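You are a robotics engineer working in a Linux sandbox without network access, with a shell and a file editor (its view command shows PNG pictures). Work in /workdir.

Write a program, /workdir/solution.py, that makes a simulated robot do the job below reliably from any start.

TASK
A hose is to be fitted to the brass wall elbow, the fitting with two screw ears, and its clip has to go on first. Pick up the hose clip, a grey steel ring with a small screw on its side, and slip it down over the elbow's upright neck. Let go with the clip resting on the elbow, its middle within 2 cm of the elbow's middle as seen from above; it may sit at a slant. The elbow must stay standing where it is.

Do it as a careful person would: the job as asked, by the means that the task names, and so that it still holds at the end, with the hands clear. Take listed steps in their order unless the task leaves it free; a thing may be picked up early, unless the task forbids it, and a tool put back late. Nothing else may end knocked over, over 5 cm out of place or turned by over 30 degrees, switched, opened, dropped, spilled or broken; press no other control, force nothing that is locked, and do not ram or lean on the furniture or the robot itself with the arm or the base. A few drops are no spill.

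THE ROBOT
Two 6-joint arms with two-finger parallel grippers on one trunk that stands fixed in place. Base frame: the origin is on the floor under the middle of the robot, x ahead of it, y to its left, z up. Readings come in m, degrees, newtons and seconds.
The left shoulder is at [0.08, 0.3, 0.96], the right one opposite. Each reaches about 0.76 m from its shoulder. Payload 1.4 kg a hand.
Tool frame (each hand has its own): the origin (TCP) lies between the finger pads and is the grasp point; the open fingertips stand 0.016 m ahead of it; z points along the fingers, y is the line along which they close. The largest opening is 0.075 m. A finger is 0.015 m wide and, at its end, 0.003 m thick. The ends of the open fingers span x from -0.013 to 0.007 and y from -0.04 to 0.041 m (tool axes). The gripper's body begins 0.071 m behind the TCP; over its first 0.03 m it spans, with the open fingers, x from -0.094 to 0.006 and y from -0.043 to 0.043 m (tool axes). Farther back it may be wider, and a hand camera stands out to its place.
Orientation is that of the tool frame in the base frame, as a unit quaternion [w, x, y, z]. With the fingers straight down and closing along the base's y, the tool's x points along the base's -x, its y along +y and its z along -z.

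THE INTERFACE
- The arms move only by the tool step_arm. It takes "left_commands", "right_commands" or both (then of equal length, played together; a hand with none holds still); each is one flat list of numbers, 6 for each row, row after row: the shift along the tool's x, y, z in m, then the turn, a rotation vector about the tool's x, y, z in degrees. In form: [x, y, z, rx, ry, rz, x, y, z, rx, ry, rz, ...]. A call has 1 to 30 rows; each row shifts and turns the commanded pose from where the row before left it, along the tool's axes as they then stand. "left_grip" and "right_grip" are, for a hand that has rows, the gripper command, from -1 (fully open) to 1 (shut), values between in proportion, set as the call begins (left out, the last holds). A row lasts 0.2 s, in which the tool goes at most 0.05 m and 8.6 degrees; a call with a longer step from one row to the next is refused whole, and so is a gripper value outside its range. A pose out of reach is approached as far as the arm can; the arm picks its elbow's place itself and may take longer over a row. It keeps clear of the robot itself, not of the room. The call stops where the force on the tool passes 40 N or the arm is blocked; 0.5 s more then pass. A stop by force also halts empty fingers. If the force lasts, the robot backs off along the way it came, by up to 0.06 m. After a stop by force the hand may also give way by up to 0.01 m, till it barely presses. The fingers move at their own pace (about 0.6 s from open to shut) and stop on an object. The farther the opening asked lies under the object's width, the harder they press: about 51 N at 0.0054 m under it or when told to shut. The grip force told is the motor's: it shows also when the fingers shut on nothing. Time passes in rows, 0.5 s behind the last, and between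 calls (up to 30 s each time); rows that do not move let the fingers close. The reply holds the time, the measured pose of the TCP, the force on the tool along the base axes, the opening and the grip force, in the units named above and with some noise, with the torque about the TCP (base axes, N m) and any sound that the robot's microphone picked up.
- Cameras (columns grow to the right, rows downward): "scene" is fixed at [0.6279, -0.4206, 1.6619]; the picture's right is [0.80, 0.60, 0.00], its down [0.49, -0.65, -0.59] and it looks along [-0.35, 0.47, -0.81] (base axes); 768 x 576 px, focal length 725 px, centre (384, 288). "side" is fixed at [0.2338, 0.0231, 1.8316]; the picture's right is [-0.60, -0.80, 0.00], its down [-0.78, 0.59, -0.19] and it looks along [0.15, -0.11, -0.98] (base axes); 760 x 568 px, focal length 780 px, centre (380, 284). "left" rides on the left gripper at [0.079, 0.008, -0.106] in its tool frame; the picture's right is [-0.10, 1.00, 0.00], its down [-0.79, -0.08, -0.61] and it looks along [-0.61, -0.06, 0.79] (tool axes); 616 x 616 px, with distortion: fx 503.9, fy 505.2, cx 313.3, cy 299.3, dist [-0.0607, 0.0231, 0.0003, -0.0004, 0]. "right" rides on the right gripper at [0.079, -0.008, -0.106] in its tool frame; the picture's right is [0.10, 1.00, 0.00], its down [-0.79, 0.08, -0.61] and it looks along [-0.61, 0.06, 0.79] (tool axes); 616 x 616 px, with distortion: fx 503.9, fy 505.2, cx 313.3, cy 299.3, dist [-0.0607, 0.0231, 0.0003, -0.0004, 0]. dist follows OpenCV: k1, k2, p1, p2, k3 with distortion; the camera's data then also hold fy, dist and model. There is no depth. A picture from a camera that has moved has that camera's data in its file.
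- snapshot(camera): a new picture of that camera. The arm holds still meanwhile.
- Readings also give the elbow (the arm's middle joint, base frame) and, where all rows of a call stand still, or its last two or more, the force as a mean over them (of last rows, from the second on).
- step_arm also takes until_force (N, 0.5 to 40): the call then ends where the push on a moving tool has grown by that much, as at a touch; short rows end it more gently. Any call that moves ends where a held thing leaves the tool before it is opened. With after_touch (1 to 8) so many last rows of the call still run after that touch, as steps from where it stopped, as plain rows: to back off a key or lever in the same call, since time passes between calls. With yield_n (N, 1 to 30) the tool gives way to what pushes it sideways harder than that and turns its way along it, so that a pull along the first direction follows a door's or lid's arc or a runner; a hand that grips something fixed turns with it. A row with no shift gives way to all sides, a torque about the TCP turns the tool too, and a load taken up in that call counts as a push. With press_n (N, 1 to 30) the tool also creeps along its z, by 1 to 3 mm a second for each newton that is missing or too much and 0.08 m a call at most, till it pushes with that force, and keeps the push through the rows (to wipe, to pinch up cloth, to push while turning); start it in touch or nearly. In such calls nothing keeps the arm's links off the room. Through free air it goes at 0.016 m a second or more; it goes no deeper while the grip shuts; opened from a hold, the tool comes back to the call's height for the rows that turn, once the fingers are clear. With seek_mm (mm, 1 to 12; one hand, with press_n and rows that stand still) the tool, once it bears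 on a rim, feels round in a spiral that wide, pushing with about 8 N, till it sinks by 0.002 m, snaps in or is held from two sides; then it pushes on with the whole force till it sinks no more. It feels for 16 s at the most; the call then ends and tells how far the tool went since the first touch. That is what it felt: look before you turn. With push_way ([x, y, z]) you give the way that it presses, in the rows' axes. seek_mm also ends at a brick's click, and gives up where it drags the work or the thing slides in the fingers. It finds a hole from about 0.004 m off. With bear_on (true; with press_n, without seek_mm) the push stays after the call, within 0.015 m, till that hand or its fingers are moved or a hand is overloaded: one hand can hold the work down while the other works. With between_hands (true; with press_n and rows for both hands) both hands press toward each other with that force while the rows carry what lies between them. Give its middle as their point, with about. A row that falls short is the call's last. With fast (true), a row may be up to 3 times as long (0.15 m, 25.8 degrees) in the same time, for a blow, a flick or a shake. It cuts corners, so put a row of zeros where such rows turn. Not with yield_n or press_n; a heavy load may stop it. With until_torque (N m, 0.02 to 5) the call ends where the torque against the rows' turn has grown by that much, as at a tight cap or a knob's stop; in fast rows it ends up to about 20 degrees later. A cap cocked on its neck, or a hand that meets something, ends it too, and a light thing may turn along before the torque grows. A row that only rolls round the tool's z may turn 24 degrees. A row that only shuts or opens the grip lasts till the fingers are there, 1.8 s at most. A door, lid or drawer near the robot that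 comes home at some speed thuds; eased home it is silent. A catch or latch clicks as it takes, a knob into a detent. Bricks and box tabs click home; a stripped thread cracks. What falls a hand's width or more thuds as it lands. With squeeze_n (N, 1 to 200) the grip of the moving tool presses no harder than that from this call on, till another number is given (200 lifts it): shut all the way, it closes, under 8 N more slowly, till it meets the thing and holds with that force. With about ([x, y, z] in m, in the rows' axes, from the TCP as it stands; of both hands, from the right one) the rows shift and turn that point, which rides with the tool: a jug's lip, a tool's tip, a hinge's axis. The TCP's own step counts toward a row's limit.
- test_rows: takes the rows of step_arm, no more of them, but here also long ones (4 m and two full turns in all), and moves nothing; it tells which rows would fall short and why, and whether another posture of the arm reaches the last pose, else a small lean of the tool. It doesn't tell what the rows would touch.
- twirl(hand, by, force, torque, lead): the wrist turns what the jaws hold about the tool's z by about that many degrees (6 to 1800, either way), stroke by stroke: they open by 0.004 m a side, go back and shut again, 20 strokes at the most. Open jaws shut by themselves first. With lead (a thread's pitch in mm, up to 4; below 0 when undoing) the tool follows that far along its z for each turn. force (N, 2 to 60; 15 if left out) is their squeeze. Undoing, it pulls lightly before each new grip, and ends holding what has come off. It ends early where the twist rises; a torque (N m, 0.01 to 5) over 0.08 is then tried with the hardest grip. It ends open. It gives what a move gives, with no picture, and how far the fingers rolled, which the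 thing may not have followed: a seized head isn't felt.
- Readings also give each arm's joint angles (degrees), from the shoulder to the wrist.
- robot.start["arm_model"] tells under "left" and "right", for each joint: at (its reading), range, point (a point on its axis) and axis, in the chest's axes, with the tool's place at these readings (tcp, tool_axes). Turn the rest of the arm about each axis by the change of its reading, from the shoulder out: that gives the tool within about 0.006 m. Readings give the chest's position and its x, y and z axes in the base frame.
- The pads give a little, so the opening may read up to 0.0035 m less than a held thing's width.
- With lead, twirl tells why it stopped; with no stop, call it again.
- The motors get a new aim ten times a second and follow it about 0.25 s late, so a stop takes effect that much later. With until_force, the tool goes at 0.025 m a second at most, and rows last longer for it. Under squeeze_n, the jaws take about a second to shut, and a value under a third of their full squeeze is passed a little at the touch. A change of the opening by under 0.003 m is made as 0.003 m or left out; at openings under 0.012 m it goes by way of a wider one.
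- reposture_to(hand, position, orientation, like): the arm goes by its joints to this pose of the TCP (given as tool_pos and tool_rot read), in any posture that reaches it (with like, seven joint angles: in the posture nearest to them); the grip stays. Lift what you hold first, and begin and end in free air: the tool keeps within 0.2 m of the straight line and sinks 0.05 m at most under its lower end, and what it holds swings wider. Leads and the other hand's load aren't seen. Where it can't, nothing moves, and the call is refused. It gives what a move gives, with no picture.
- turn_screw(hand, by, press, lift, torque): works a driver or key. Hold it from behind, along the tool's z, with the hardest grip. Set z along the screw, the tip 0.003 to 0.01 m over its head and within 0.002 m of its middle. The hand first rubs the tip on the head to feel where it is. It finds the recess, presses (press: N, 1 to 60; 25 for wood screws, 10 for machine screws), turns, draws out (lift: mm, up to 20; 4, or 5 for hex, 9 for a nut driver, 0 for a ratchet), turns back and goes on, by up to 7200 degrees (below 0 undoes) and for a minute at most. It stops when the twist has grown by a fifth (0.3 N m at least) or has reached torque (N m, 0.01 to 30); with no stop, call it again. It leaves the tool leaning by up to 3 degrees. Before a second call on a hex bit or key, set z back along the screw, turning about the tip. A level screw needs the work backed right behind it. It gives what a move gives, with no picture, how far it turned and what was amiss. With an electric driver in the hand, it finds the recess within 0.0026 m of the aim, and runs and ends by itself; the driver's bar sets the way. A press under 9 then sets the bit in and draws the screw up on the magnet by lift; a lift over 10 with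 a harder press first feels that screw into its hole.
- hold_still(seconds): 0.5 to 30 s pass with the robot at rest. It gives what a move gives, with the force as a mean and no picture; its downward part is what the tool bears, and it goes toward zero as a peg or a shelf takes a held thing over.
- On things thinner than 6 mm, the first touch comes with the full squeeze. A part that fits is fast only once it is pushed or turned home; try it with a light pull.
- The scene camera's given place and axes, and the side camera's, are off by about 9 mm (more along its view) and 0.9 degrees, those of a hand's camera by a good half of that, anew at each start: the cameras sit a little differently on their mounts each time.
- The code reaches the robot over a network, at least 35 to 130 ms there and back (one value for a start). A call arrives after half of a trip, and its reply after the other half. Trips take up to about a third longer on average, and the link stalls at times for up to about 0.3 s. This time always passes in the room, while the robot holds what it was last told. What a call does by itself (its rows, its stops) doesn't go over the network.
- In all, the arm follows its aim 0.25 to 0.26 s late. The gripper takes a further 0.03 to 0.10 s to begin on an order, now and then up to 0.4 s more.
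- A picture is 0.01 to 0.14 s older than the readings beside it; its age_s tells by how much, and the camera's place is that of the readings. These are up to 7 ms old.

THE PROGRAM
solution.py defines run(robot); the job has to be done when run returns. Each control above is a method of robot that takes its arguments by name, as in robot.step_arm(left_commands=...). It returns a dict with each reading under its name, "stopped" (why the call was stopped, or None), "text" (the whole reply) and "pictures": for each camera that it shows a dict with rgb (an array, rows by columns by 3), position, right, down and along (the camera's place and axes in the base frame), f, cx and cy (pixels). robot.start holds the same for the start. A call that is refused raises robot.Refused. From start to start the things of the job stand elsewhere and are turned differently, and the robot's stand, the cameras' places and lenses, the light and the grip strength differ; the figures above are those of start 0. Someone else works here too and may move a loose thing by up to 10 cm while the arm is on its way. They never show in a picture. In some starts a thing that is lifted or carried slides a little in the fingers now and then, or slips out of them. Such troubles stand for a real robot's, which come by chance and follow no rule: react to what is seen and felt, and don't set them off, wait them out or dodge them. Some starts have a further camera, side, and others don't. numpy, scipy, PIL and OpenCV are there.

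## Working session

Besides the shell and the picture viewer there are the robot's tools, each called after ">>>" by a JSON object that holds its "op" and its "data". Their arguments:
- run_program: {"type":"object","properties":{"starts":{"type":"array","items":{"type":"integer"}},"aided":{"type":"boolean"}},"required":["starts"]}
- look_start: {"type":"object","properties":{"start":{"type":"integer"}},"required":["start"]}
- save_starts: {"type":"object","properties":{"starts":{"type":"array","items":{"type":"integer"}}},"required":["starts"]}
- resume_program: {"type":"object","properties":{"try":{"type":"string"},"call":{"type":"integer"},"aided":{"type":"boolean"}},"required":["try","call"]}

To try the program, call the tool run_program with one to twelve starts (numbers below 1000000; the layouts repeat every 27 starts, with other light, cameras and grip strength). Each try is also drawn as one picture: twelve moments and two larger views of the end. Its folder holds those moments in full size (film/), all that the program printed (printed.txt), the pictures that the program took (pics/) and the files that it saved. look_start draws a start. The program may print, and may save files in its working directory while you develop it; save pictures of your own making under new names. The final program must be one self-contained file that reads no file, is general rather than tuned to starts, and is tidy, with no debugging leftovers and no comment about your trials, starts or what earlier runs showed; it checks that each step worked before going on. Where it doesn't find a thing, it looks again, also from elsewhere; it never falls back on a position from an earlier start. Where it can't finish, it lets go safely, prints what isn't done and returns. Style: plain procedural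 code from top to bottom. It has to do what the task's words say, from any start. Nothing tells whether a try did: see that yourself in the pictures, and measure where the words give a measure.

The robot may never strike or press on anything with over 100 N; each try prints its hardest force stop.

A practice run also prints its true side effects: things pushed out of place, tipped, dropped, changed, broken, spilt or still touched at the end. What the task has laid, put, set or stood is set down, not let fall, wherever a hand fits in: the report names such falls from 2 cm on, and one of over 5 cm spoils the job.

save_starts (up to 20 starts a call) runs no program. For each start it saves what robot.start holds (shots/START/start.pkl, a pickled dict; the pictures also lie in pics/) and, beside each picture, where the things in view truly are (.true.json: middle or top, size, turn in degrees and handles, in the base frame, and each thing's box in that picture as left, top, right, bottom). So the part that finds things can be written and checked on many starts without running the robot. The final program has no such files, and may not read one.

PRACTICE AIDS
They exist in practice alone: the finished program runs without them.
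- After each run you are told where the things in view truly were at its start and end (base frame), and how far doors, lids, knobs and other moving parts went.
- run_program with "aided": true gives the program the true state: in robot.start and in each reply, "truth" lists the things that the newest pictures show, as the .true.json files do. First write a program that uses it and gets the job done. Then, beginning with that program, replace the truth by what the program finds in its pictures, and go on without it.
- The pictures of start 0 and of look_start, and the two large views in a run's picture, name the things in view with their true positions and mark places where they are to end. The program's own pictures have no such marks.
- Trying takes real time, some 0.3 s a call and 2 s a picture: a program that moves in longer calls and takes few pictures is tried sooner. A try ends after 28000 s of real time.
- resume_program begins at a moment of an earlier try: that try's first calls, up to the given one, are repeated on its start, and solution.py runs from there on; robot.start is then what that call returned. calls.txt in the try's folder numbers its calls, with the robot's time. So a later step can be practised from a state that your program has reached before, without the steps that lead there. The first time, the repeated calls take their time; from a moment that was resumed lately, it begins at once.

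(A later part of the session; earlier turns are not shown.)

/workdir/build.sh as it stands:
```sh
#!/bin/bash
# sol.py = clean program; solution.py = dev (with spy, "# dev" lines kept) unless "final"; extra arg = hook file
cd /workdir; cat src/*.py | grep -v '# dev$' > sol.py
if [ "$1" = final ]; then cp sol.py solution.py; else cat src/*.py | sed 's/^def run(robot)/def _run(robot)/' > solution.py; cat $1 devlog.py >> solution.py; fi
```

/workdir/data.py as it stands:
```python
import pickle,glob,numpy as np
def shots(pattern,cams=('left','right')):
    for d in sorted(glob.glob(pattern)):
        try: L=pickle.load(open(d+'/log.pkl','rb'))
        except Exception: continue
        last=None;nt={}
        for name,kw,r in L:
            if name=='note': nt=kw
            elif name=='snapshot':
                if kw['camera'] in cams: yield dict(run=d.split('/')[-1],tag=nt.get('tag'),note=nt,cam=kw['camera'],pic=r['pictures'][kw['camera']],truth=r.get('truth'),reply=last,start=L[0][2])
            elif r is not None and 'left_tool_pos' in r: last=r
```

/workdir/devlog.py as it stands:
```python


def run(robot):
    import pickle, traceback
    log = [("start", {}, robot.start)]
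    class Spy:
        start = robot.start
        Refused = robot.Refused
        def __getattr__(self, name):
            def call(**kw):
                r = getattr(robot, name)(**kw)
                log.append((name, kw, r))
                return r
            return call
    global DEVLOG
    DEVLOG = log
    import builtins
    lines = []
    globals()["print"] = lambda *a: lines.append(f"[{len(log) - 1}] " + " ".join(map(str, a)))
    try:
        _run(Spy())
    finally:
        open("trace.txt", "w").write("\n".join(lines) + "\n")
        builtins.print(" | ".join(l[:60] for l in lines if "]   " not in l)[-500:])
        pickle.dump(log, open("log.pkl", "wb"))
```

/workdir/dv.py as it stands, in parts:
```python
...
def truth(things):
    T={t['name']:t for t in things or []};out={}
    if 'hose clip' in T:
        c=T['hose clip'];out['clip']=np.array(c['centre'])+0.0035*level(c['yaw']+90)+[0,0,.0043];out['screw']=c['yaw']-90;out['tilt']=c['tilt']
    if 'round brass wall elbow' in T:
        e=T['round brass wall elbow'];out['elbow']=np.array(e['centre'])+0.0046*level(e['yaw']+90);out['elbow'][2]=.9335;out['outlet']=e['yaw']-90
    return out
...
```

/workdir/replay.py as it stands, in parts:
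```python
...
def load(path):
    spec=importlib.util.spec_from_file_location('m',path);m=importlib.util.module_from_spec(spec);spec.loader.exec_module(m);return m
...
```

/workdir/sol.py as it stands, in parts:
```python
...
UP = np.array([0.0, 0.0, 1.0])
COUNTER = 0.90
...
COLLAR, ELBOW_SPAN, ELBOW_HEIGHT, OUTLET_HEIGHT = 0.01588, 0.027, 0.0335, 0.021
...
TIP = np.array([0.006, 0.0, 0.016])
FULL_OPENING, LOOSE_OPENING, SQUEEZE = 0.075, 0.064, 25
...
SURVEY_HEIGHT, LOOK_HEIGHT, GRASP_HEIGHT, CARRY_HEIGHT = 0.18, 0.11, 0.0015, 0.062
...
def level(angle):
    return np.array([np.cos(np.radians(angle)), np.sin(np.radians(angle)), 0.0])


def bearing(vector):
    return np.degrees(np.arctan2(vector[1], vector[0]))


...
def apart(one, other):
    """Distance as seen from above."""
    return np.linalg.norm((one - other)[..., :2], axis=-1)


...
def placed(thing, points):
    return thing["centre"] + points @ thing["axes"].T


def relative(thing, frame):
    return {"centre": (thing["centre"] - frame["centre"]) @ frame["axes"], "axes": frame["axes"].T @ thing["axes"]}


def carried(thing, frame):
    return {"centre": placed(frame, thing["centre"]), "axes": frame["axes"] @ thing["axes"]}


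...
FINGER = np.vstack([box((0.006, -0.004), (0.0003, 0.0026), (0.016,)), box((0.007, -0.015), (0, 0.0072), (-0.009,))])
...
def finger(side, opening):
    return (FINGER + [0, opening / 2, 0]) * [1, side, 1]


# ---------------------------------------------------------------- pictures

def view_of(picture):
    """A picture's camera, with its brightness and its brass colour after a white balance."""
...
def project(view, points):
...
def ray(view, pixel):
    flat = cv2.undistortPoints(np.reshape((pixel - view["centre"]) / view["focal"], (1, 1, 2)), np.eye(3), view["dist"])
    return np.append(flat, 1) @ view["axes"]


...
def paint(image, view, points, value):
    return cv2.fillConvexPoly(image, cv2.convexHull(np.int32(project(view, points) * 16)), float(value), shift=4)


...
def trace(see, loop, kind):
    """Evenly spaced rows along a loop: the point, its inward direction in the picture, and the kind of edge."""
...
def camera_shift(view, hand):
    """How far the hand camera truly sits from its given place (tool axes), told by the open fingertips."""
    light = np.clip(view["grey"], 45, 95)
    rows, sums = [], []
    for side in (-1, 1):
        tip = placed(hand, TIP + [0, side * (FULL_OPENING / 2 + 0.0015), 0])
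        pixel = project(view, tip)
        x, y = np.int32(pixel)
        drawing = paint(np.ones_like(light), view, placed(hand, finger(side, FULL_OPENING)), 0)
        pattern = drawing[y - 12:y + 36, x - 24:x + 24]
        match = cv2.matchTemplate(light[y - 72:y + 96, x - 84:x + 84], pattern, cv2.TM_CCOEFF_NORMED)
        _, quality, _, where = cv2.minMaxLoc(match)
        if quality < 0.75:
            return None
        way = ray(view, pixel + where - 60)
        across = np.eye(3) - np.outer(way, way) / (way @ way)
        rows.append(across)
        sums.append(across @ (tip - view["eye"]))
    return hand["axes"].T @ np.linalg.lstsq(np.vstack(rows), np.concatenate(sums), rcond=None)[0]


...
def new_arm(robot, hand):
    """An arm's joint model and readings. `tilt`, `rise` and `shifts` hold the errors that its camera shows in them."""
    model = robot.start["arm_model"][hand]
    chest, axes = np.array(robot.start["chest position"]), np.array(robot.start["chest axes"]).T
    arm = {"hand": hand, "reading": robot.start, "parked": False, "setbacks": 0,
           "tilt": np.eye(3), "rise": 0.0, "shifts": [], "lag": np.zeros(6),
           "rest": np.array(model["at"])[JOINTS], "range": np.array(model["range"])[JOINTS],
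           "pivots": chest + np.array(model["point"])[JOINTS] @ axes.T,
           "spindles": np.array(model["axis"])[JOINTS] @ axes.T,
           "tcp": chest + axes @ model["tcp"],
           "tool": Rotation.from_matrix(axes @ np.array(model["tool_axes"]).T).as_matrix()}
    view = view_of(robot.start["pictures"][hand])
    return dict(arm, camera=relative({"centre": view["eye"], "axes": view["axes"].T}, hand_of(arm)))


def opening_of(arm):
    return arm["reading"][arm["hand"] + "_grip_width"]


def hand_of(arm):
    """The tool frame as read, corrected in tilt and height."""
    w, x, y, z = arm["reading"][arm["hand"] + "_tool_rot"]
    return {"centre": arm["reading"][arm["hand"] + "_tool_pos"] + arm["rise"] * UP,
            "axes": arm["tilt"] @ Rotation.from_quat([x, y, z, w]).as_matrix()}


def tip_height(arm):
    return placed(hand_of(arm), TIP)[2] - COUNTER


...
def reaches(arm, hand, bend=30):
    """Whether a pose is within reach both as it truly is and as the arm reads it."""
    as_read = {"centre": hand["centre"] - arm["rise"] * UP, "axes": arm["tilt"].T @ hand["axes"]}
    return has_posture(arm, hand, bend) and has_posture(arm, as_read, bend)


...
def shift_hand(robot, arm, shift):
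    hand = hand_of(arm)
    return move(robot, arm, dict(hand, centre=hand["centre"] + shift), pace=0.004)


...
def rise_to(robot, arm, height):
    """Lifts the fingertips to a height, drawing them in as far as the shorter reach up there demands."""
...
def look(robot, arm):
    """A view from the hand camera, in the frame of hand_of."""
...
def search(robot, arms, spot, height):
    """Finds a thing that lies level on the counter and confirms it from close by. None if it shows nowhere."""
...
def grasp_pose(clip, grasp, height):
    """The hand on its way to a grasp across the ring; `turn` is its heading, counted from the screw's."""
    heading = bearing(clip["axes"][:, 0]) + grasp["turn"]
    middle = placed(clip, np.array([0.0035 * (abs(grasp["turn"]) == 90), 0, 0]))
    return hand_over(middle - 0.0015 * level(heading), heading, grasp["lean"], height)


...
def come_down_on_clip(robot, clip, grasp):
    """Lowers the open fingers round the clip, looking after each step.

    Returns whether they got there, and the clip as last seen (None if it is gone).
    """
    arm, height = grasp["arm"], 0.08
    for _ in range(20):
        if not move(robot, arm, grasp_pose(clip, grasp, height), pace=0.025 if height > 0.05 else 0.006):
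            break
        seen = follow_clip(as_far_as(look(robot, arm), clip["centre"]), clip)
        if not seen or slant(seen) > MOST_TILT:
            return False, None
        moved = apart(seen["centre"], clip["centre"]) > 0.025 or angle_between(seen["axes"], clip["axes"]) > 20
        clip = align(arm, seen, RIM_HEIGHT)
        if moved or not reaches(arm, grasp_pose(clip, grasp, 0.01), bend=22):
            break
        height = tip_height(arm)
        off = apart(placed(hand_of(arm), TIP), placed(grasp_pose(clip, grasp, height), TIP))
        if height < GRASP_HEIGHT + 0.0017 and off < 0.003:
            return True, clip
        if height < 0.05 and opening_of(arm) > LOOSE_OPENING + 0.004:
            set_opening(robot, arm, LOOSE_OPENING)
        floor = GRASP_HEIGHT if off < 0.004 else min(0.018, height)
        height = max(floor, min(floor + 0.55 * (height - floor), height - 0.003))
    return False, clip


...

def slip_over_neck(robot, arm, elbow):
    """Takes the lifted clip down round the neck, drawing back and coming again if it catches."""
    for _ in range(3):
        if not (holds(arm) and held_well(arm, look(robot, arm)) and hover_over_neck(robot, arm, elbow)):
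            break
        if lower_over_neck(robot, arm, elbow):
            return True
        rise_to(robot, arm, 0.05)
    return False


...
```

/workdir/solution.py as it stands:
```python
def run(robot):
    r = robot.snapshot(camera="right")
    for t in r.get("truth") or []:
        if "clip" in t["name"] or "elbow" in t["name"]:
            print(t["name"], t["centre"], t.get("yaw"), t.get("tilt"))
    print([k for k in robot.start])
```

View /workdir/v/seq.png

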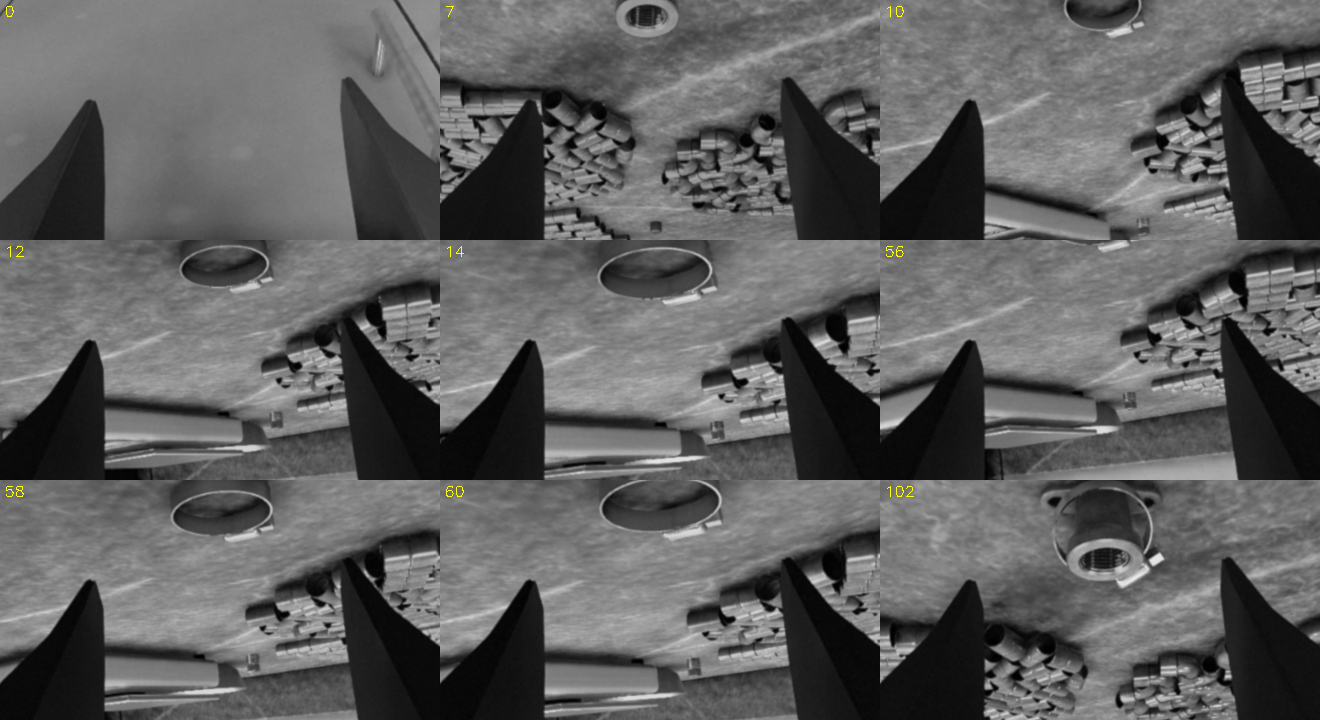

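```bash
cd /workdir && cat > t102.py <<'EOF'
import pickle, sys, glob, numpy as np, cv2, re
from sol import *
from multiprocessing import Pool
class R: pass
def tips(view,hand):
    light=np.clip(view["grey"],45,95); q=[]
    for side in (-1,1):
        tip=placed(hand,TIP+[0,side*(FULL_OPENING/2+0.0015),0]); x,y=np.int32(project(view,tip))
        pattern=paint(np.ones_like(light),view,placed(hand,finger(side,FULL_OPENING)),0)[y-12:y+36,x-24:x+24]
        m=cv2.matchTemplate(light[y-72:y+96,x-84:x+84],pattern,cv2.TM_CCOEFF_NORMED)
        _,quality,_,where=cv2.minMaxLoc(m); q.append((quality,*where))
    return q
def one(d):
    try: L=pickle.load(open(d+"/log.pkl","rb"))
    except Exception: return d,None
    r=R(); r.start=L[0][2]
    arms={h:new_arm(r,h) for h in ("left","right")}; out={"left":[],"right":[]}; first={}
    for i,(n,kw,res) in enumerate(L):
        if n=="step_arm":
            h="left" if "left_commands" in kw else "right"; arms[h]["reading"]=res
            if opening_of(arms[h])<0.07: first.setdefault(h,i)
        for h in (("left","right") if i==0 else [kw["camera"]] if n=="snapshot" and kw["camera"] in arms else []):
            a=arms[h]
            if opening_of(a)<0.074: continue
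            view=view_of(res["pictures"][h]); hand=hand_of(a); cam=carried(a["camera"],hand)
            view.update(eye=cam["centre"],axes=cam["axes"].T)
            out[h].append((i,tips(view,hand)))
    return d,(out,first)
if __name__=="__main__":
    ds=[d for d in sorted(glob.glob("runs/0[123]*_start*"))]
    with Pool(6) as p: res=dict(p.map(one,ds))
    pickle.dump(res,open("tips.pkl","wb"))
EOF
python3 t102.py; cat > t103.py <<'EOF'
import pickle, numpy as np, glob, re, collections
res=pickle.load(open("tips.pkl","rb")); n=old=new=0; dev=[]; bad=[]; q0=[]
for d,r in res.items():
    if not r: continue
    out,first=r
    for h,i0 in first.items():
        idx=np.array([i for i,_ in out[h]]); T=np.array([t for _,t in out[h]])
        if len(T)<2: continue
        n+=1; ok=T[:,:,0]>0.75; pre=idx<i0
        old+= not (ok.all(1)&pre&(idx>0)).any(); new+= not (ok&pre[:,None]).any(0).all()
        q0.append(T[0,:,0].min())
        for s in (0,1):
            if ok[:,s].sum()>=3:
                m=np.median(T[ok[:,s],s,1:],0); e=np.abs(T[:,s,1:]-m).max(1)
                if ok[0,s]: dev.append(e[0])
                bad+=[(d,h,idx[k],round(T[k,s,0],2),e[k]) for k in np.where(ok[:,s]&(e>2.5))[0]]
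print(n,"uncalibrated old",old,"new",new,"start quality pct",np.percentile(q0,[0,5,20,50]).round(2))
print("start dev",collections.Counter(dev)); print(len(bad),bad[:20])
c=collections.Counter()
for f in sorted(glob.glob("runs/02*_start*/trace.txt")):
    k=0
    for l in open(f):
        m=re.search(r"fingertips ([-\d.]+) mm",l)
        if m: k+= float(m.group(1))<7
        elif k:
            c[k]+=1
            if k>4: print(f,k,l.strip()[:60])
            k=0
print(sorted(c.items()))
EOF
python3 t103.py
```

```text
multiprocessing.pool.RemoteTraceback: 
"""
Traceback (most recent call last):
  File "/workdir/t102.py", line 17, in one
    arms={h:new_arm(r,h) for h in ("left","right")}; out={"left":[],"right":[]}; first={}
            ~~~~~~~^^^^^
  File "/workdir/sol.py", line 510, in new_arm
    view = view_of(robot.start["pictures"][hand])
                   ~~~~~~~~~~~~~~~~~~~~~~~^^^^^^
KeyError: 'left'
"""

The above exception was the direct cause of the following exception:

Traceback (most recent call last):
  File "/workdir/t102.py", line 31, in <module>
    with Pool(6) as p: res=dict(p.map(one,ds))
                                ~~~~~^^^^^^^^
KeyError: 'left'
Traceback (most recent call last):
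  File "/workdir/t103.py", line 2, in <module>
    res=pickle.load(open("tips.pkl","rb")); n=old=new=0; dev=[]; bad=[]; q0=[]
                    ~~~~^^^^^^^^^^^^^^^^^
FileNotFoundError: [Errno 2] No such file or directory: 'tips.pkl'
```

```bash
cd /workdir && sed -i 's/^    r=R(); r.start=L\[0\]\[2\]/    if L[0][2]["clock"]>1: return d,None\n    r=R(); r.start=L[0][2]/' t102.py && python3 t102.py; python3 t103.py
```

```text
119 uncalibrated old 5 new 0 start quality pct [0.84 0.89 0.93 0.95]
start dev Counter({np.float64(1.0): 129, np.float64(0.0): 78, np.float64(0.5): 13, np.float64(1.5): 5, np.float64(2.0): 5})
18 [('runs/013_start15', 'left', np.int64(10), np.float64(0.79), np.float64(3.0)), ('runs/013_start15', 'left', np.int64(30), np.float64(0.76), np.float64(4.0)), ('runs/013_start15', 'left', np.int64(50), np.float64(0.77), np.float64(3.0)), ('runs/013_start15', 'left', np.int64(130), np.float64(0.77), np.float64(4.0)), ('runs/018_start57', 'left', np.int64(60), np.float64(0.78), np.float64(16.5)), ('runs/020_start200', 'right', np.int64(13), np.float64(0.82), np.float64(7.0)), ('runs/020_start210', 'left', np.int64(7), np.float64(0.81), np.float64(3.0)), ('runs/023_start221', 'right', np.int64(19), np.float64(0.9), np.float64(3.0)), ('runs/023_start223', 'right', np.int64(11), np.float64(0.83), np.float64(7.0)), ('runs/025_start231', 'right', np.int64(88), np.float64(0.84), np.float64(4.0)), ('runs/025_start232', 'left', np.int64(33), np.float64(0.79), np.float64(6.0)), ('runs/025_start232', 'left', np.int64(227), np.float64(0.78), np.float64(7.0)), ('runs/025_start233', 'right', np.int64(386), np.float64(0.78), np.float64(6.0)), ('runs/025_start233', 'right', np.int64(447), np.float64(0.81), np.float64(3.0)), ('runs/025_start233', 'right', np.int64(481), np.float64(0.79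), np.float64(3.0)), ('runs/028_start254', 'right', np.int64(13), np.float64(0.76), np.float64(11.0)), ('runs/029_start281', 'right', np.int64(13), np.float64(0.82), np.float64(8.5)), ('runs/029_start308', 'right', np.int64(13), np.float64(0.82), np.float64(6.0))]
runs/020_start204/trace.txt 5 [36]   held 0.54 [-0. -0. -0.] 0
[(1, 40), (2, 33), (3, 18), (4, 4), (5, 1)]
```

```bash
cd /workdir && cat > t104.py <<'EOF'
import pickle, numpy as np
res=pickle.load(open("tips.pkl","rb")); E={k:[] for k in ("best","median","top3","old")}
for d,r in res.items():
    if not r: continue
    out,first=r
    for h,i0 in first.items():
        idx=np.array([i for i,_ in out[h]]); T=np.array([t for _,t in out[h]])
        good=(T[:,:,0]>0.88)&(idx>0)[:,None]
        if good.sum(0).min()<3: continue
        ref=np.array([T[good[:,s],s,1:].mean(0) for s in (0,1)]); P=T[idx<i0]
        est={"best":[P[P[:,s,0].argmax(),s,1:] for s in (0,1)],
             "median":[np.median(P[P[:,s,0]>.75,s,1:],0) for s in (0,1)],
             "top3":[np.median(P[np.argsort(-P[:,s,0])[:3],s,1:],0) for s in (0,1)]}
        ok=(P[1:,:,0]>.75).all(1)
        if ok.any(): est["old"]=np.median(P[1:][ok][:,:,1:],0)
        for k,v in est.items():
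            e=np.array(v)-ref; E[k].append([e[1,0]-e[0,0],e[:,0].mean(),e[:,1].mean()])
for k,v in E.items():
    v=np.array(v); print(k,len(v),"mean",v.mean(0).round(2),"sd",v.std(0).round(2),"max",np.abs(v).max(0).round(2))
EOF
python3 t104.py; grep -n "shifts\|camera_shift" src/*.py; grep -n "# dev" src/d_job.py | cut -c1-100
```

```text
best 91 mean [0.11 0.03 0.25] sd [0.37 0.16 0.31] max [1.61 0.6  1.  ]
median 91 mean [0.07 0.02 0.07] sd [0.25 0.13 0.2 ] max [0.69 0.35 0.6 ]
top3 91 mean [0.06 0.03 0.08] sd [0.42 0.22 0.3 ] max [3.  1.5 2. ]
old 89 mean [ 0.06 -0.01  0.  ] sd [0.32 0.16 0.27] max [1.   0.5  0.88]
src/b_vision.py:332:def camera_shift(view, hand):
src/c_arm.py:4:    """An arm's joint model and readings. `tilt`, `rise` and `shifts` hold the errors that its camera shows in them."""
src/c_arm.py:8:           "tilt": np.eye(3), "rise": 0.0, "shifts": [], "lag": np.zeros(6),
src/c_arm.py:160:    shift = camera_shift(view, hand) if opening_of(arm) > FULL_OPENING - 0.001 else None
src/c_arm.py:162:        arm["shifts"].append(shift)
src/c_arm.py:163:    if arm["shifts"]:
src/c_arm.py:164:        view["eye"] = view["eye"] + hand["axes"] @ np.median(arm["shifts"], axis=0)
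97:        print(f"  fingertips {1000 * height:.1f} mm over the counter, {1000 * off:.1f} mm off the
119:    print(f"  held {clip and round(clip['score'], 2)}", clip and np.round(1000 * (relative(clip,
178:    print("  standing", ring and (np.round(ring["centre"], 3), round(ring["score"], 2), round(be
268:        print(f"  gap {1000 * gap:.1f} off {1000 * error @ ahead:.1f} {1000 * error @ np.cross(U
321:            print(f"  score {clip['score']:.2f}")  # dev
352:        print("  at", np.round(clip["centre"][:2], 3), grasp["lean"], grasp["turn"])  # dev
```

```bash
cd /workdir && cat > /tmp/ed.py <<'EOF'
import re
def sub(path, pairs):
    s = open(path).read()
    for a, b in pairs:
        assert s.count(a) == 1, (path, a, s.count(a))
        s = s.replace(a, b)
    open(path, "w").write(s)

s = open("src/b_vision.py").read()
i = s.index("def camera_shift(view, hand):")
tail = s[i:]
end = tail.index("rcond=None)[0]") + len("rcond=None)[0]")
s = s[:i] + '''def spot_fingertip(view, hand, side):
    """The pixel at which an open fingertip shows in the hand camera's picture; None if it doesn't stand out."""
    light, pixel = np.clip(view["grey"], 45, 95), project(view, placed(hand, open_tip(side)))
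    x, y = np.int32(pixel)
    drawing = paint(np.ones_like(light), view, placed(hand, finger(side, FULL_OPENING)), 0)
    pattern = drawing[y - 12:y + 36, x - 24:x + 24]
    match = cv2.matchTemplate(light[y - 72:y + 96, x - 84:x + 84], pattern, cv2.TM_CCOEFF_NORMED)
    _, quality, _, where = cv2.minMaxLoc(match)
    return pixel + where - 60 if quality > 0.75 else None


def true_eye(view, hand, sightings):
    """Where the hand camera truly sits, told by the pixels at which each of the open fingertips has shown."""
    rows, sums = [], []
    for side, pixels in sightings.items():
        way = ray(view, np.median(pixels, axis=0))
        across = np.eye(3) - np.outer(way, way) / (way @ way)
        rows.append(across)
        sums.append(across @ placed(hand, open_tip(side)))
    return np.linalg.lstsq(np.vstack(rows), np.concatenate(sums), rcond=None)[0]''' + tail[end:]
open("src/b_vision.py", "w").write(s)

sub("src/a_head.py", [
('''    return (FINGER + [0, opening / 2, 0]) * [1, side, 1]
''', '''    return (FINGER + [0, opening / 2, 0]) * [1, side, 1]


def open_tip(side):
    return TIP + [0, side * (FULL_OPENING / 2 + 0.0015), 0]
''')])

sub("src/c_arm.py", [
('''"""An arm's joint model and readings. `tilt`, `rise` and `shifts` hold the errors that its camera shows in them."""''',
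 '''"""An arm's joint model and readings. `tilt` and `rise` hold the errors that its camera shows in them."""'''),
('"shifts": [], ', '"sightings": {-1: [], 1: []}, '),
('''    return dict(arm, camera=relative(''', '''    note_fingertips(arm, view)
    return dict(arm, camera=relative('''),
('''def opening_of(arm):''', '''def note_fingertips(arm, view):
    if opening_of(arm) > FULL_OPENING - 0.001:
        for side, pixels in arm["sightings"].items():
            pixel = spot_fingertip(view, hand_of(arm), side)
            if pixel is not None:
                pixels.append(pixel)


def opening_of(arm):'''),
('''    shift = camera_shift(view, hand) if opening_of(arm) > FULL_OPENING - 0.001 else None
    if shift is not None:
        arm["shifts"].append(shift)
    if arm["shifts"]:
        view["eye"] = view["eye"] + hand["axes"] @ np.median(arm["shifts"], axis=0)
''', '''    note_fingertips(arm, view)
    if all(arm["sightings"].values()):
        view["eye"] = true_eye(view, hand, arm["sightings"])
'''),
])

sub("src/d_job.py", [
('''    Returns whether they got there, and the clip as last seen (None if it is gone).
    """
    arm, height = grasp["arm"], 0.08
    for _ in range(20):
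''', '''    Returns whether they got there, and the clip as last seen (None if it is gone).
    `stalls` counts the steps in a row on which they were told to sink and did not, as when they touch the counter.
    """
    arm, height, stalls = grasp["arm"], 0.08, 0
    for _ in range(20):
        before = tip_height(arm)
'''),
('''        if moved or not reaches(arm, grasp_pose(clip, grasp, 0.01), bend=22):
''', '''        stalls = stalls + 1 if height < before - 0.0015 and tip_height(arm) > before - 0.0007 else 0
        if moved or stalls > 4 or not reaches(arm, grasp_pose(clip, grasp, 0.01), bend=22):
'''),
('''        if height < GRASP_HEIGHT + 0.0017 and off < 0.003:''',
 '''        if height < GRASP_HEIGHT + (0.004 if stalls > 2 else 0.0017) and off < 0.003:'''),
('''def slip_over_neck(robot, arm, elbow):''', '''def lift_off_neck(robot, arm):
    """Lifts the ring straight up and clear of the neck; drawn in any sooner, it would drag the elbow along."""
    for _ in range(3):
        missing = 0.05 - tip_height(arm)
        if missing > 0.003:
            shift_hand(robot, arm, missing * UP)


def slip_over_neck(robot, arm, elbow):'''),
('''        rise_to(robot, arm, 0.05)
''', '''        lift_off_neck(robot, arm)
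'''),
])
EOF
python3 /tmp/ed.py && ./build.sh && diff src_v6/d_job.py src/d_job.py; cat > t105.py <<'EOF'
import pickle, sys, glob, numpy as np
from sol import *
np.set_printoptions(precision=1,suppress=True,linewidth=200)
class R:
    def snapshot(self,camera): return self.res
for d in sorted(glob.glob(sys.argv[1])):
    L=pickle.load(open(d+"/log.pkl","rb")); r=R(); r.start=L[0][2]
    arms={h:new_arm(r,h) for h in ("left","right")}; out={"left":[], "right":[]}
    for i,(n,kw,res) in enumerate(L[:60]):
        if n=="step_arm": arms["left" if "left_commands" in kw else "right"]["reading"]=res
        if n=="snapshot" and kw["camera"] in arms and opening_of(arms[kw["camera"]])>0.074:
            a=arms[kw["camera"]]; r.res=res; v=look(r,a); hand=hand_of(a)
            out[a["hand"]].append((i,1e3*(v["eye"]-carried(a["camera"],hand)["centre"])@hand["axes"]))
    for h in out: print(d,h,"  ".join(f"{i}:{s}" for i,s in out[h]))
EOF
python3 t105.py "runs/032_*"; cat t76.py | head -50
```

```text
82a83
>     `stalls` counts the steps in a row on which they were told to sink and did not, as when they touch the counter.
84c85
<     arm, height = grasp["arm"], 0.08
---
>     arm, height, stalls = grasp["arm"], 0.08, 0
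85a87
>         before = tip_height(arm)
93c95,96
<         if moved or not reaches(arm, grasp_pose(clip, grasp, 0.01), bend=22):
---
>         stalls = stalls + 1 if height < before - 0.0015 and tip_height(arm) > before - 0.0007 else 0
>         if moved or stalls > 4 or not reaches(arm, grasp_pose(clip, grasp, 0.01), bend=22):
98c101
<         if height < GRASP_HEIGHT + 0.0017 and off < 0.003:
---
>         if height < GRASP_HEIGHT + (0.004 if stalls > 2 else 0.0017) and off < 0.003:
297a301,308
> def lift_off_neck(robot, arm):
>     """Lifts the ring straight up and clear of the neck; drawn in any sooner, it would drag the elbow along."""
>     for _ in range(3):
>         missing = 0.05 - tip_height(arm)
>         if missing > 0.003:
>             shift_hand(robot, arm, missing * UP)
> 
> 
305c316
<         rise_to(robot, arm, 0.05)
---
>         lift_off_neck(robot, arm)
runs/032_start420 left 7:[4.3 5.1 3.6]  10:[4.3 5.  3.9]
runs/032_start420 right 13:[-1.6  1.7  3.1]  15:[-1.6  1.7  3.1]  17:[-1.7  1.7  3. ]  35:[-1.7  1.7  3. ]  37:[-1.7  1.7  3. ]  39:[-1.7  1.7  3. ]
runs/032_start421 left 7:[ 5.2 -1.  -7.8]  10:[ 5.2 -1.  -7.8]  12:[ 5.2 -1.  -7.8]  14:[ 5.2 -1.  -7.8]  56:[ 5.4 -0.9 -8. ]  58:[ 5.4 -0.9 -8. ]
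runs/032_start421 right 
# state at each lowering's end
import sys,re
from dv import *
for d in sorted(sum([glob.glob('runs/'+p) for p in sys.argv[1:]],[])):
    try: t=open(d+'/trace.txt').read();L=pickle.load(open(d+'/log.pkl','rb'))
    except Exception: continue
    held=dict((int(a),b) for a,b in re.findall(r'\[(\d+)\]   held (.*)',t));G=re.findall(r'\[(\d+)\]   gap (\S+) off (\S+) (\S+) slant (\S+) pushed (\S+)',t)
    s=[]
    for i,g,a,b,sl,p in G:
        i=int(i);T=truth(L[i][2].get('truth'));s.append((i,float(g),float(a),float(b),float(sl),float(p),T.get('tilt'),held.get(i) or ""))
    if not s: continue
    near=[x for x in s if x[1]<2]
    print(d[5:],len(s),' '.join(f"{x[1]:.0f}({np.hypot(x[2],x[3]):.1f},t{x[6]}{',p%.0f'%x[5] if x[5] else ''})" for x in near[-6:]),'|',s[-1][7].replace('  ',' '),'|',s[0][7].replace('  ',' '))
```

```bash
cd /workdir && cat > t106.py <<'EOF'
import sys,re
from dv import *
rows=[]
for d in sorted(sum([glob.glob('runs/'+p) for p in sys.argv[1:]],[])):
    try: t=open(d+'/trace.txt').read();L=pickle.load(open(d+'/log.pkl','rb'))
    except Exception: continue
    G=re.findall(r'\[(\d+)\]   gap (\S+) off (\S+) (\S+) slant (\S+) pushed (\S+)',t); per={}
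    for i,g,a,b,sl,p in G:
        i=int(i);T=truth(L[i][2].get('truth'))
        if not 0<float(g)<8 or 'clip' not in T or 'elbow' not in T or T['tilt']>8: continue
        h=L[i][1]['camera']; pic=L[i][2]['pictures'][h]; ahead=level(bearing(np.array(pic['along'])))
        e=1e3*(T['elbow']-T['clip'])
        rim=np.degrees(np.arctan2(pic['position'][2]-L[i][2][h+'_tool_pos'][2]+0.008,apart(np.array(pic['position']),np.array(L[i][2][h+'_tool_pos']))))
        per.setdefault(h,[]).append([rim,e@ahead-float(a),e@np.cross(UP,ahead)-float(b)])
    for h,v in per.items(): rows.append((d,*np.mean(v,0)))
R=np.array([r[1:] for r in rows])
for lo,hi in ((0,18),(18,22),(22,26),(26,30),(30,60)):
    s=R[(R[:,0]>=lo)&(R[:,0]<hi)]
    if len(s): print(lo,hi,len(s),"ahead mean %.1f sd %.1f min %.1f max %.1f | side %.1f sd %.1f"%(s[:,1].mean(),s[:,1].std(),s[:,1].min(),s[:,1].max(),s[:,2].mean(),s[:,2].std()))
print([(r[0][5:],round(r[1]),round(r[2],1)) for r in rows if abs(r[2])>2])
EOF
python3 t106.py "02[0-9]_*" "032_*"
cat > hook_back.py <<'EOF'


def _run(robot):
    import pickle
    class Start:
        start = dict(robot.start, pictures=dict(robot.start["pictures"]))
    arm = new_arm(Start, "right")
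    arm["rise"] = COUNTER + ELBOW_HEIGHT + 0.002 - placed(hand_of(arm), TIP)[2]
    def tell(label):
        for t in robot.snapshot(camera="right").get("truth") or []:
            if "clip" in t["name"] or "elbow" in t["name"]:
                print(label, t["name"], t["centre"], t.get("tilt"))
    tell("before")
    lift_off_neck(robot, arm)
    tell("lifted")
    rise_to(robot, arm, CARRY_HEIGHT)
    tell("risen")
EOF
./build.sh hook_back.py
```

```text
Traceback (most recent call last):
  File "/workdir/t106.py", line 13, in <module>
    rim=np.degrees(np.arctan2(pic['position'][2]-L[i][2][h+'_tool_pos'][2]+0.008,apart(np.array(pic['position']),np.array(L[i][2][h+'_tool_pos']))))
                                                 ~~~~~~~^^^^^^^^^^^^^^^
KeyError: 'right_tool_pos'
```

>>> {"op": "resume_program", "data": {"try": "031_start420", "call": 48, "aided": true}}

```text
start 420: the program ran to its end; ended at 90 s after 5 calls; force stops 0; side effects: hose clip is still touched; picture: runs/035_start420/film.png
truly, at the start (base frame, m): hose clip middle [0.573, -0.066, 0.906], turned -130.0 degrees; round brass wall elbow middle [0.498, 0.077, 0.917], turned 46.0 degrees; left door of the right cupboard middle [0.429, -0.201, 0.505], turned to 0.0 degrees (shut 0.0, open 108.0); right door of the left cupboard middle [0.429, 0.201, 0.505], turned to 0.0 degrees (shut 0.0, open 108.0); copper coupling middle [0.725, -0.144, 0.909], turned -90.0 degrees; copper coupling middle [0.701, -0.088, 0.909], turned -67.0 degrees
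truly, at the end (base frame, m): hose clip middle [0.485, 0.073, 0.963], turned -78.0 degrees; round brass wall elbow middle [0.498, 0.077, 0.917], turned 46.0 degrees; copper coupling middle [0.689, -0.053, 0.909], turned -113.0 degrees; copper slip coupling middle [0.718, -0.003, 0.909], turned -110.0 degrees; copper coupling middle [0.71, -0.03, 0.909], turned -109.0 degrees; copper coupling middle [0.735, 0.021, 0.909], turned -176.0 degrees; copper coupling middle [0.707, -0.059, 0.909], turned -111.0 degrees; copper coupling middle [0.701, -0.088, 0.909], turned -67.0 degrees; copper slip coupling middle [0.738, -0.024, 0.909], turned 164.0 degrees; copper coupling middle [0.757, 0.035, 0.909], turned -52.0 degrees; copper coupling middle [0.735, -0.043, 0.909], turned 167.0 degrees; copper coupling middle [0.725, -0.066, 0.909], turned -112.0 degrees; copper coupling middle [0.757, -0.006, 0.909], turned -49.0 degrees; copper coupling middle [0.724, -0.097, 0.909], turned -90.0 degrees; copper coupling middle [0.77, 0.006, 0.909], turned -48.0 degrees; copper coupling middle [0.741, -0.072, 0.909], turned -114.0 degrees
truly, parts that move: left door of the right cupboard turns from 0 (shut) to 108 (open) degrees: 0 at the start, 0 to 0 on the way, 0 at the end; right door of the left cupboard turns from 0 (shut) to 108 (open) degrees: 0 at the start, 0 to 0 on the way, 0 at the end
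[1] before hose clip [0.494, 0.081, 0.937] 9 | [1] before round brass wall elbow [0.498, 0.077, 0.917] 0 | [3] lifted hose clip [0.491, 0.079, 0.951] 12 | [3] lifted round brass wall elbow [0.498, 0.077, 0.917] 0 | [5] risen hose clip [0.485, 0.073, 0.963] 13 | [5] risen round brass wall elbow [0.498, 0.077, 0.917] 0
```

```bash
cd /workdir && python3 - <<'EOF'
s=open("t106.py").read()
import re
s=re.sub(r"        rim=.*\n","        rim=np.degrees(-np.arcsin(pic['along'][2]))\n",s)
s=s.replace("((0,18),(18,22),(22,26),(26,30),(30,60))","((0,14),(14,18),(18,22),(22,26),(26,30),(30,60))")
open("t106.py","w").write(s)
EOF
python3 t106.py "02[0-9]_*" "032_*"
```

```text
0 14 11 ahead mean 0.0 sd 0.9 min -1.5 max 1.9 | side -0.3 sd 1.1
14 18 10 ahead mean -0.3 sd 0.7 min -1.5 max 0.8 | side -0.7 sd 0.6
18 22 12 ahead mean -0.3 sd 0.9 min -1.6 max 1.6 | side -0.1 sd 1.0
22 26 6 ahead mean -0.3 sd 0.5 min -0.9 max 0.5 | side 0.5 sd 0.9
26 30 5 ahead mean -0.6 sd 0.7 min -1.7 max 0.3 | side 0.8 sd 0.7
30 60 8 ahead mean 0.5 sd 0.7 min -0.3 max 1.6 | side -0.2 sd 1.0
[]
```

```bash
cd /workdir && cat > hook_nocal.py <<'EOF'


def note_fingertips(arm, view):
    pass
EOF
./build.sh hook_nocal.py
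```

```text
(no output)
```

>>> {"op": "run_program", "data": {"starts": [421], "aided": true}}

```text
start 421: the program ran to its end; ended at 93 s after 67 calls; force stops 0; side effects: none; picture: runs/036_start421/film.png
truly, at the start (base frame, m): hose clip middle [0.567, -0.044, 0.906], turned 75.0 degrees; round brass wall elbow middle [0.623, 0.172, 0.917], turned 69.0 degrees; right door of the left cupboard middle [0.429, 0.251, 0.505], turned to 0.0 degrees (shut 0.0, open 108.0); short copper tube middle [0.516, -0.645, 0.912], turned -92.0 degrees; short copper tube middle [0.488, -0.68, 0.912], turned -88.0 degrees; tube tray middle [0.53, -0.66, 0.911], turned -90.0 degrees; left door of the right cupboard middle [0.429, -0.151, 0.505], turned to 0.0 degrees (shut 0.0, open 108.0); long copper tube middle [0.544, -0.666, 0.912], turned -89.0 degrees; scale power key middle [0.735, -0.38, 0.947], slid to -0.0 (shut 0.0, open 0.002); long copper tube middle [0.572, -0.66, 0.912], turned -90.0 degrees
truly, at the end (base frame, m): hose clip middle [0.625, 0.174, 0.919], turned 102.0 degrees; round brass wall elbow middle [0.624, 0.172, 0.917], turned 69.0 degrees; short copper tube middle [0.516, -0.645, 0.912], turned -92.0 degrees; short copper tube middle [0.488, -0.68, 0.912], turned -88.0 degrees; tube tray middle [0.53, -0.66, 0.911], turned -90.0 degrees; long copper tube middle [0.544, -0.666, 0.912], turned -89.0 degrees; long copper tube middle [0.572, -0.66, 0.912], turned -90.0 degrees
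truly, parts that move: right door of the left cupboard turns from 0 (shut) to 108 (open) degrees: 0 at the start, 0 to 0 on the way, 0 at the end; left door of the right cupboard turns from 0 (shut) to 108 (open) degrees: 0 at the start, 0 to 0 on the way, 0 at the end; scale power key slides from 0 (shut) to 2 (open) mm: -0 at the start, -0 to -0 on the way, -0 at the end; tare key slides from 0 (shut) to 2 (open) mm: -0 at the start, -0 to -0 on the way, -0 at the end
[10] Reaching for the clip with the left hand. | [65] The clip rests round the neck, 1 mm off its middle. | [67] Done.
```

```bash
cd /workdir && head -16 $(ls -d runs/*_start421 | tail -1)/trace.txt | cut -c1-100; ./build.sh final && awk 'length>120 {print FNR": "length}' solution.py; python3 - <<'EOF'
import ast,re
s=open("/workdir/solution.py").read(); t=ast.parse(s)
names=[n.name for n in t.body if isinstance(n,ast.FunctionDef)]+[x.id for n in t.body if isinstance(n,ast.Assign) for x in ast.walk(n.targets[0]) if isinstance(x,ast.Name)]
print("unused:",[n for n in names if len(re.findall(r"\b"+n+r"\b",s))<2], len(s.splitlines()))
EOF
grep -n -i -E "truth|open\(|pickle|# dev|trial" solution.py; md5sum solution.py; cp solution.py final_v2.py
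```

```text
[10] Reaching for the clip with the left hand.
[10]   at [ 0.566 -0.044] 40 -18
[12]   fingertips 70.2 mm over the counter, 15.3 mm off the way, score 0.71
[14]   fingertips 43.7 mm over the counter, 6.9 mm off the way, score 0.69
[17]   fingertips 31.0 mm over the counter, 4.0 mm off the way, score 0.73
[19]   fingertips 24.2 mm over the counter, 1.9 mm off the way, score 0.72
[21]   fingertips 19.3 mm over the counter, 1.2 mm off the way, score 0.69
[23]   fingertips 12.6 mm over the counter, 1.1 mm off the way, score 0.67
[25]   fingertips 6.0 mm over the counter, 0.9 mm off the way, score 0.66
[27]   fingertips 5.0 mm over the counter, 0.9 mm off the way, score 0.66
[29]   fingertips 4.9 mm over the counter, 0.8 mm off the way, score 0.66
[31]   fingertips 4.9 mm over the counter, 0.8 mm off the way, score 0.65
[33]   fingertips 4.8 mm over the counter, 0.8 mm off the way, score 0.64
[39]   held 0.55 [ 0.   0.  -0.1] 0
[41]   held 0.54 [ 0.1 -0.  -0.1] 0
[43]   held 0.48 [ 0.1 -0.  -0.1] 0
unused: [] 1072
e35008ef7f4dd1337993e63660463f6e  solution.py
```

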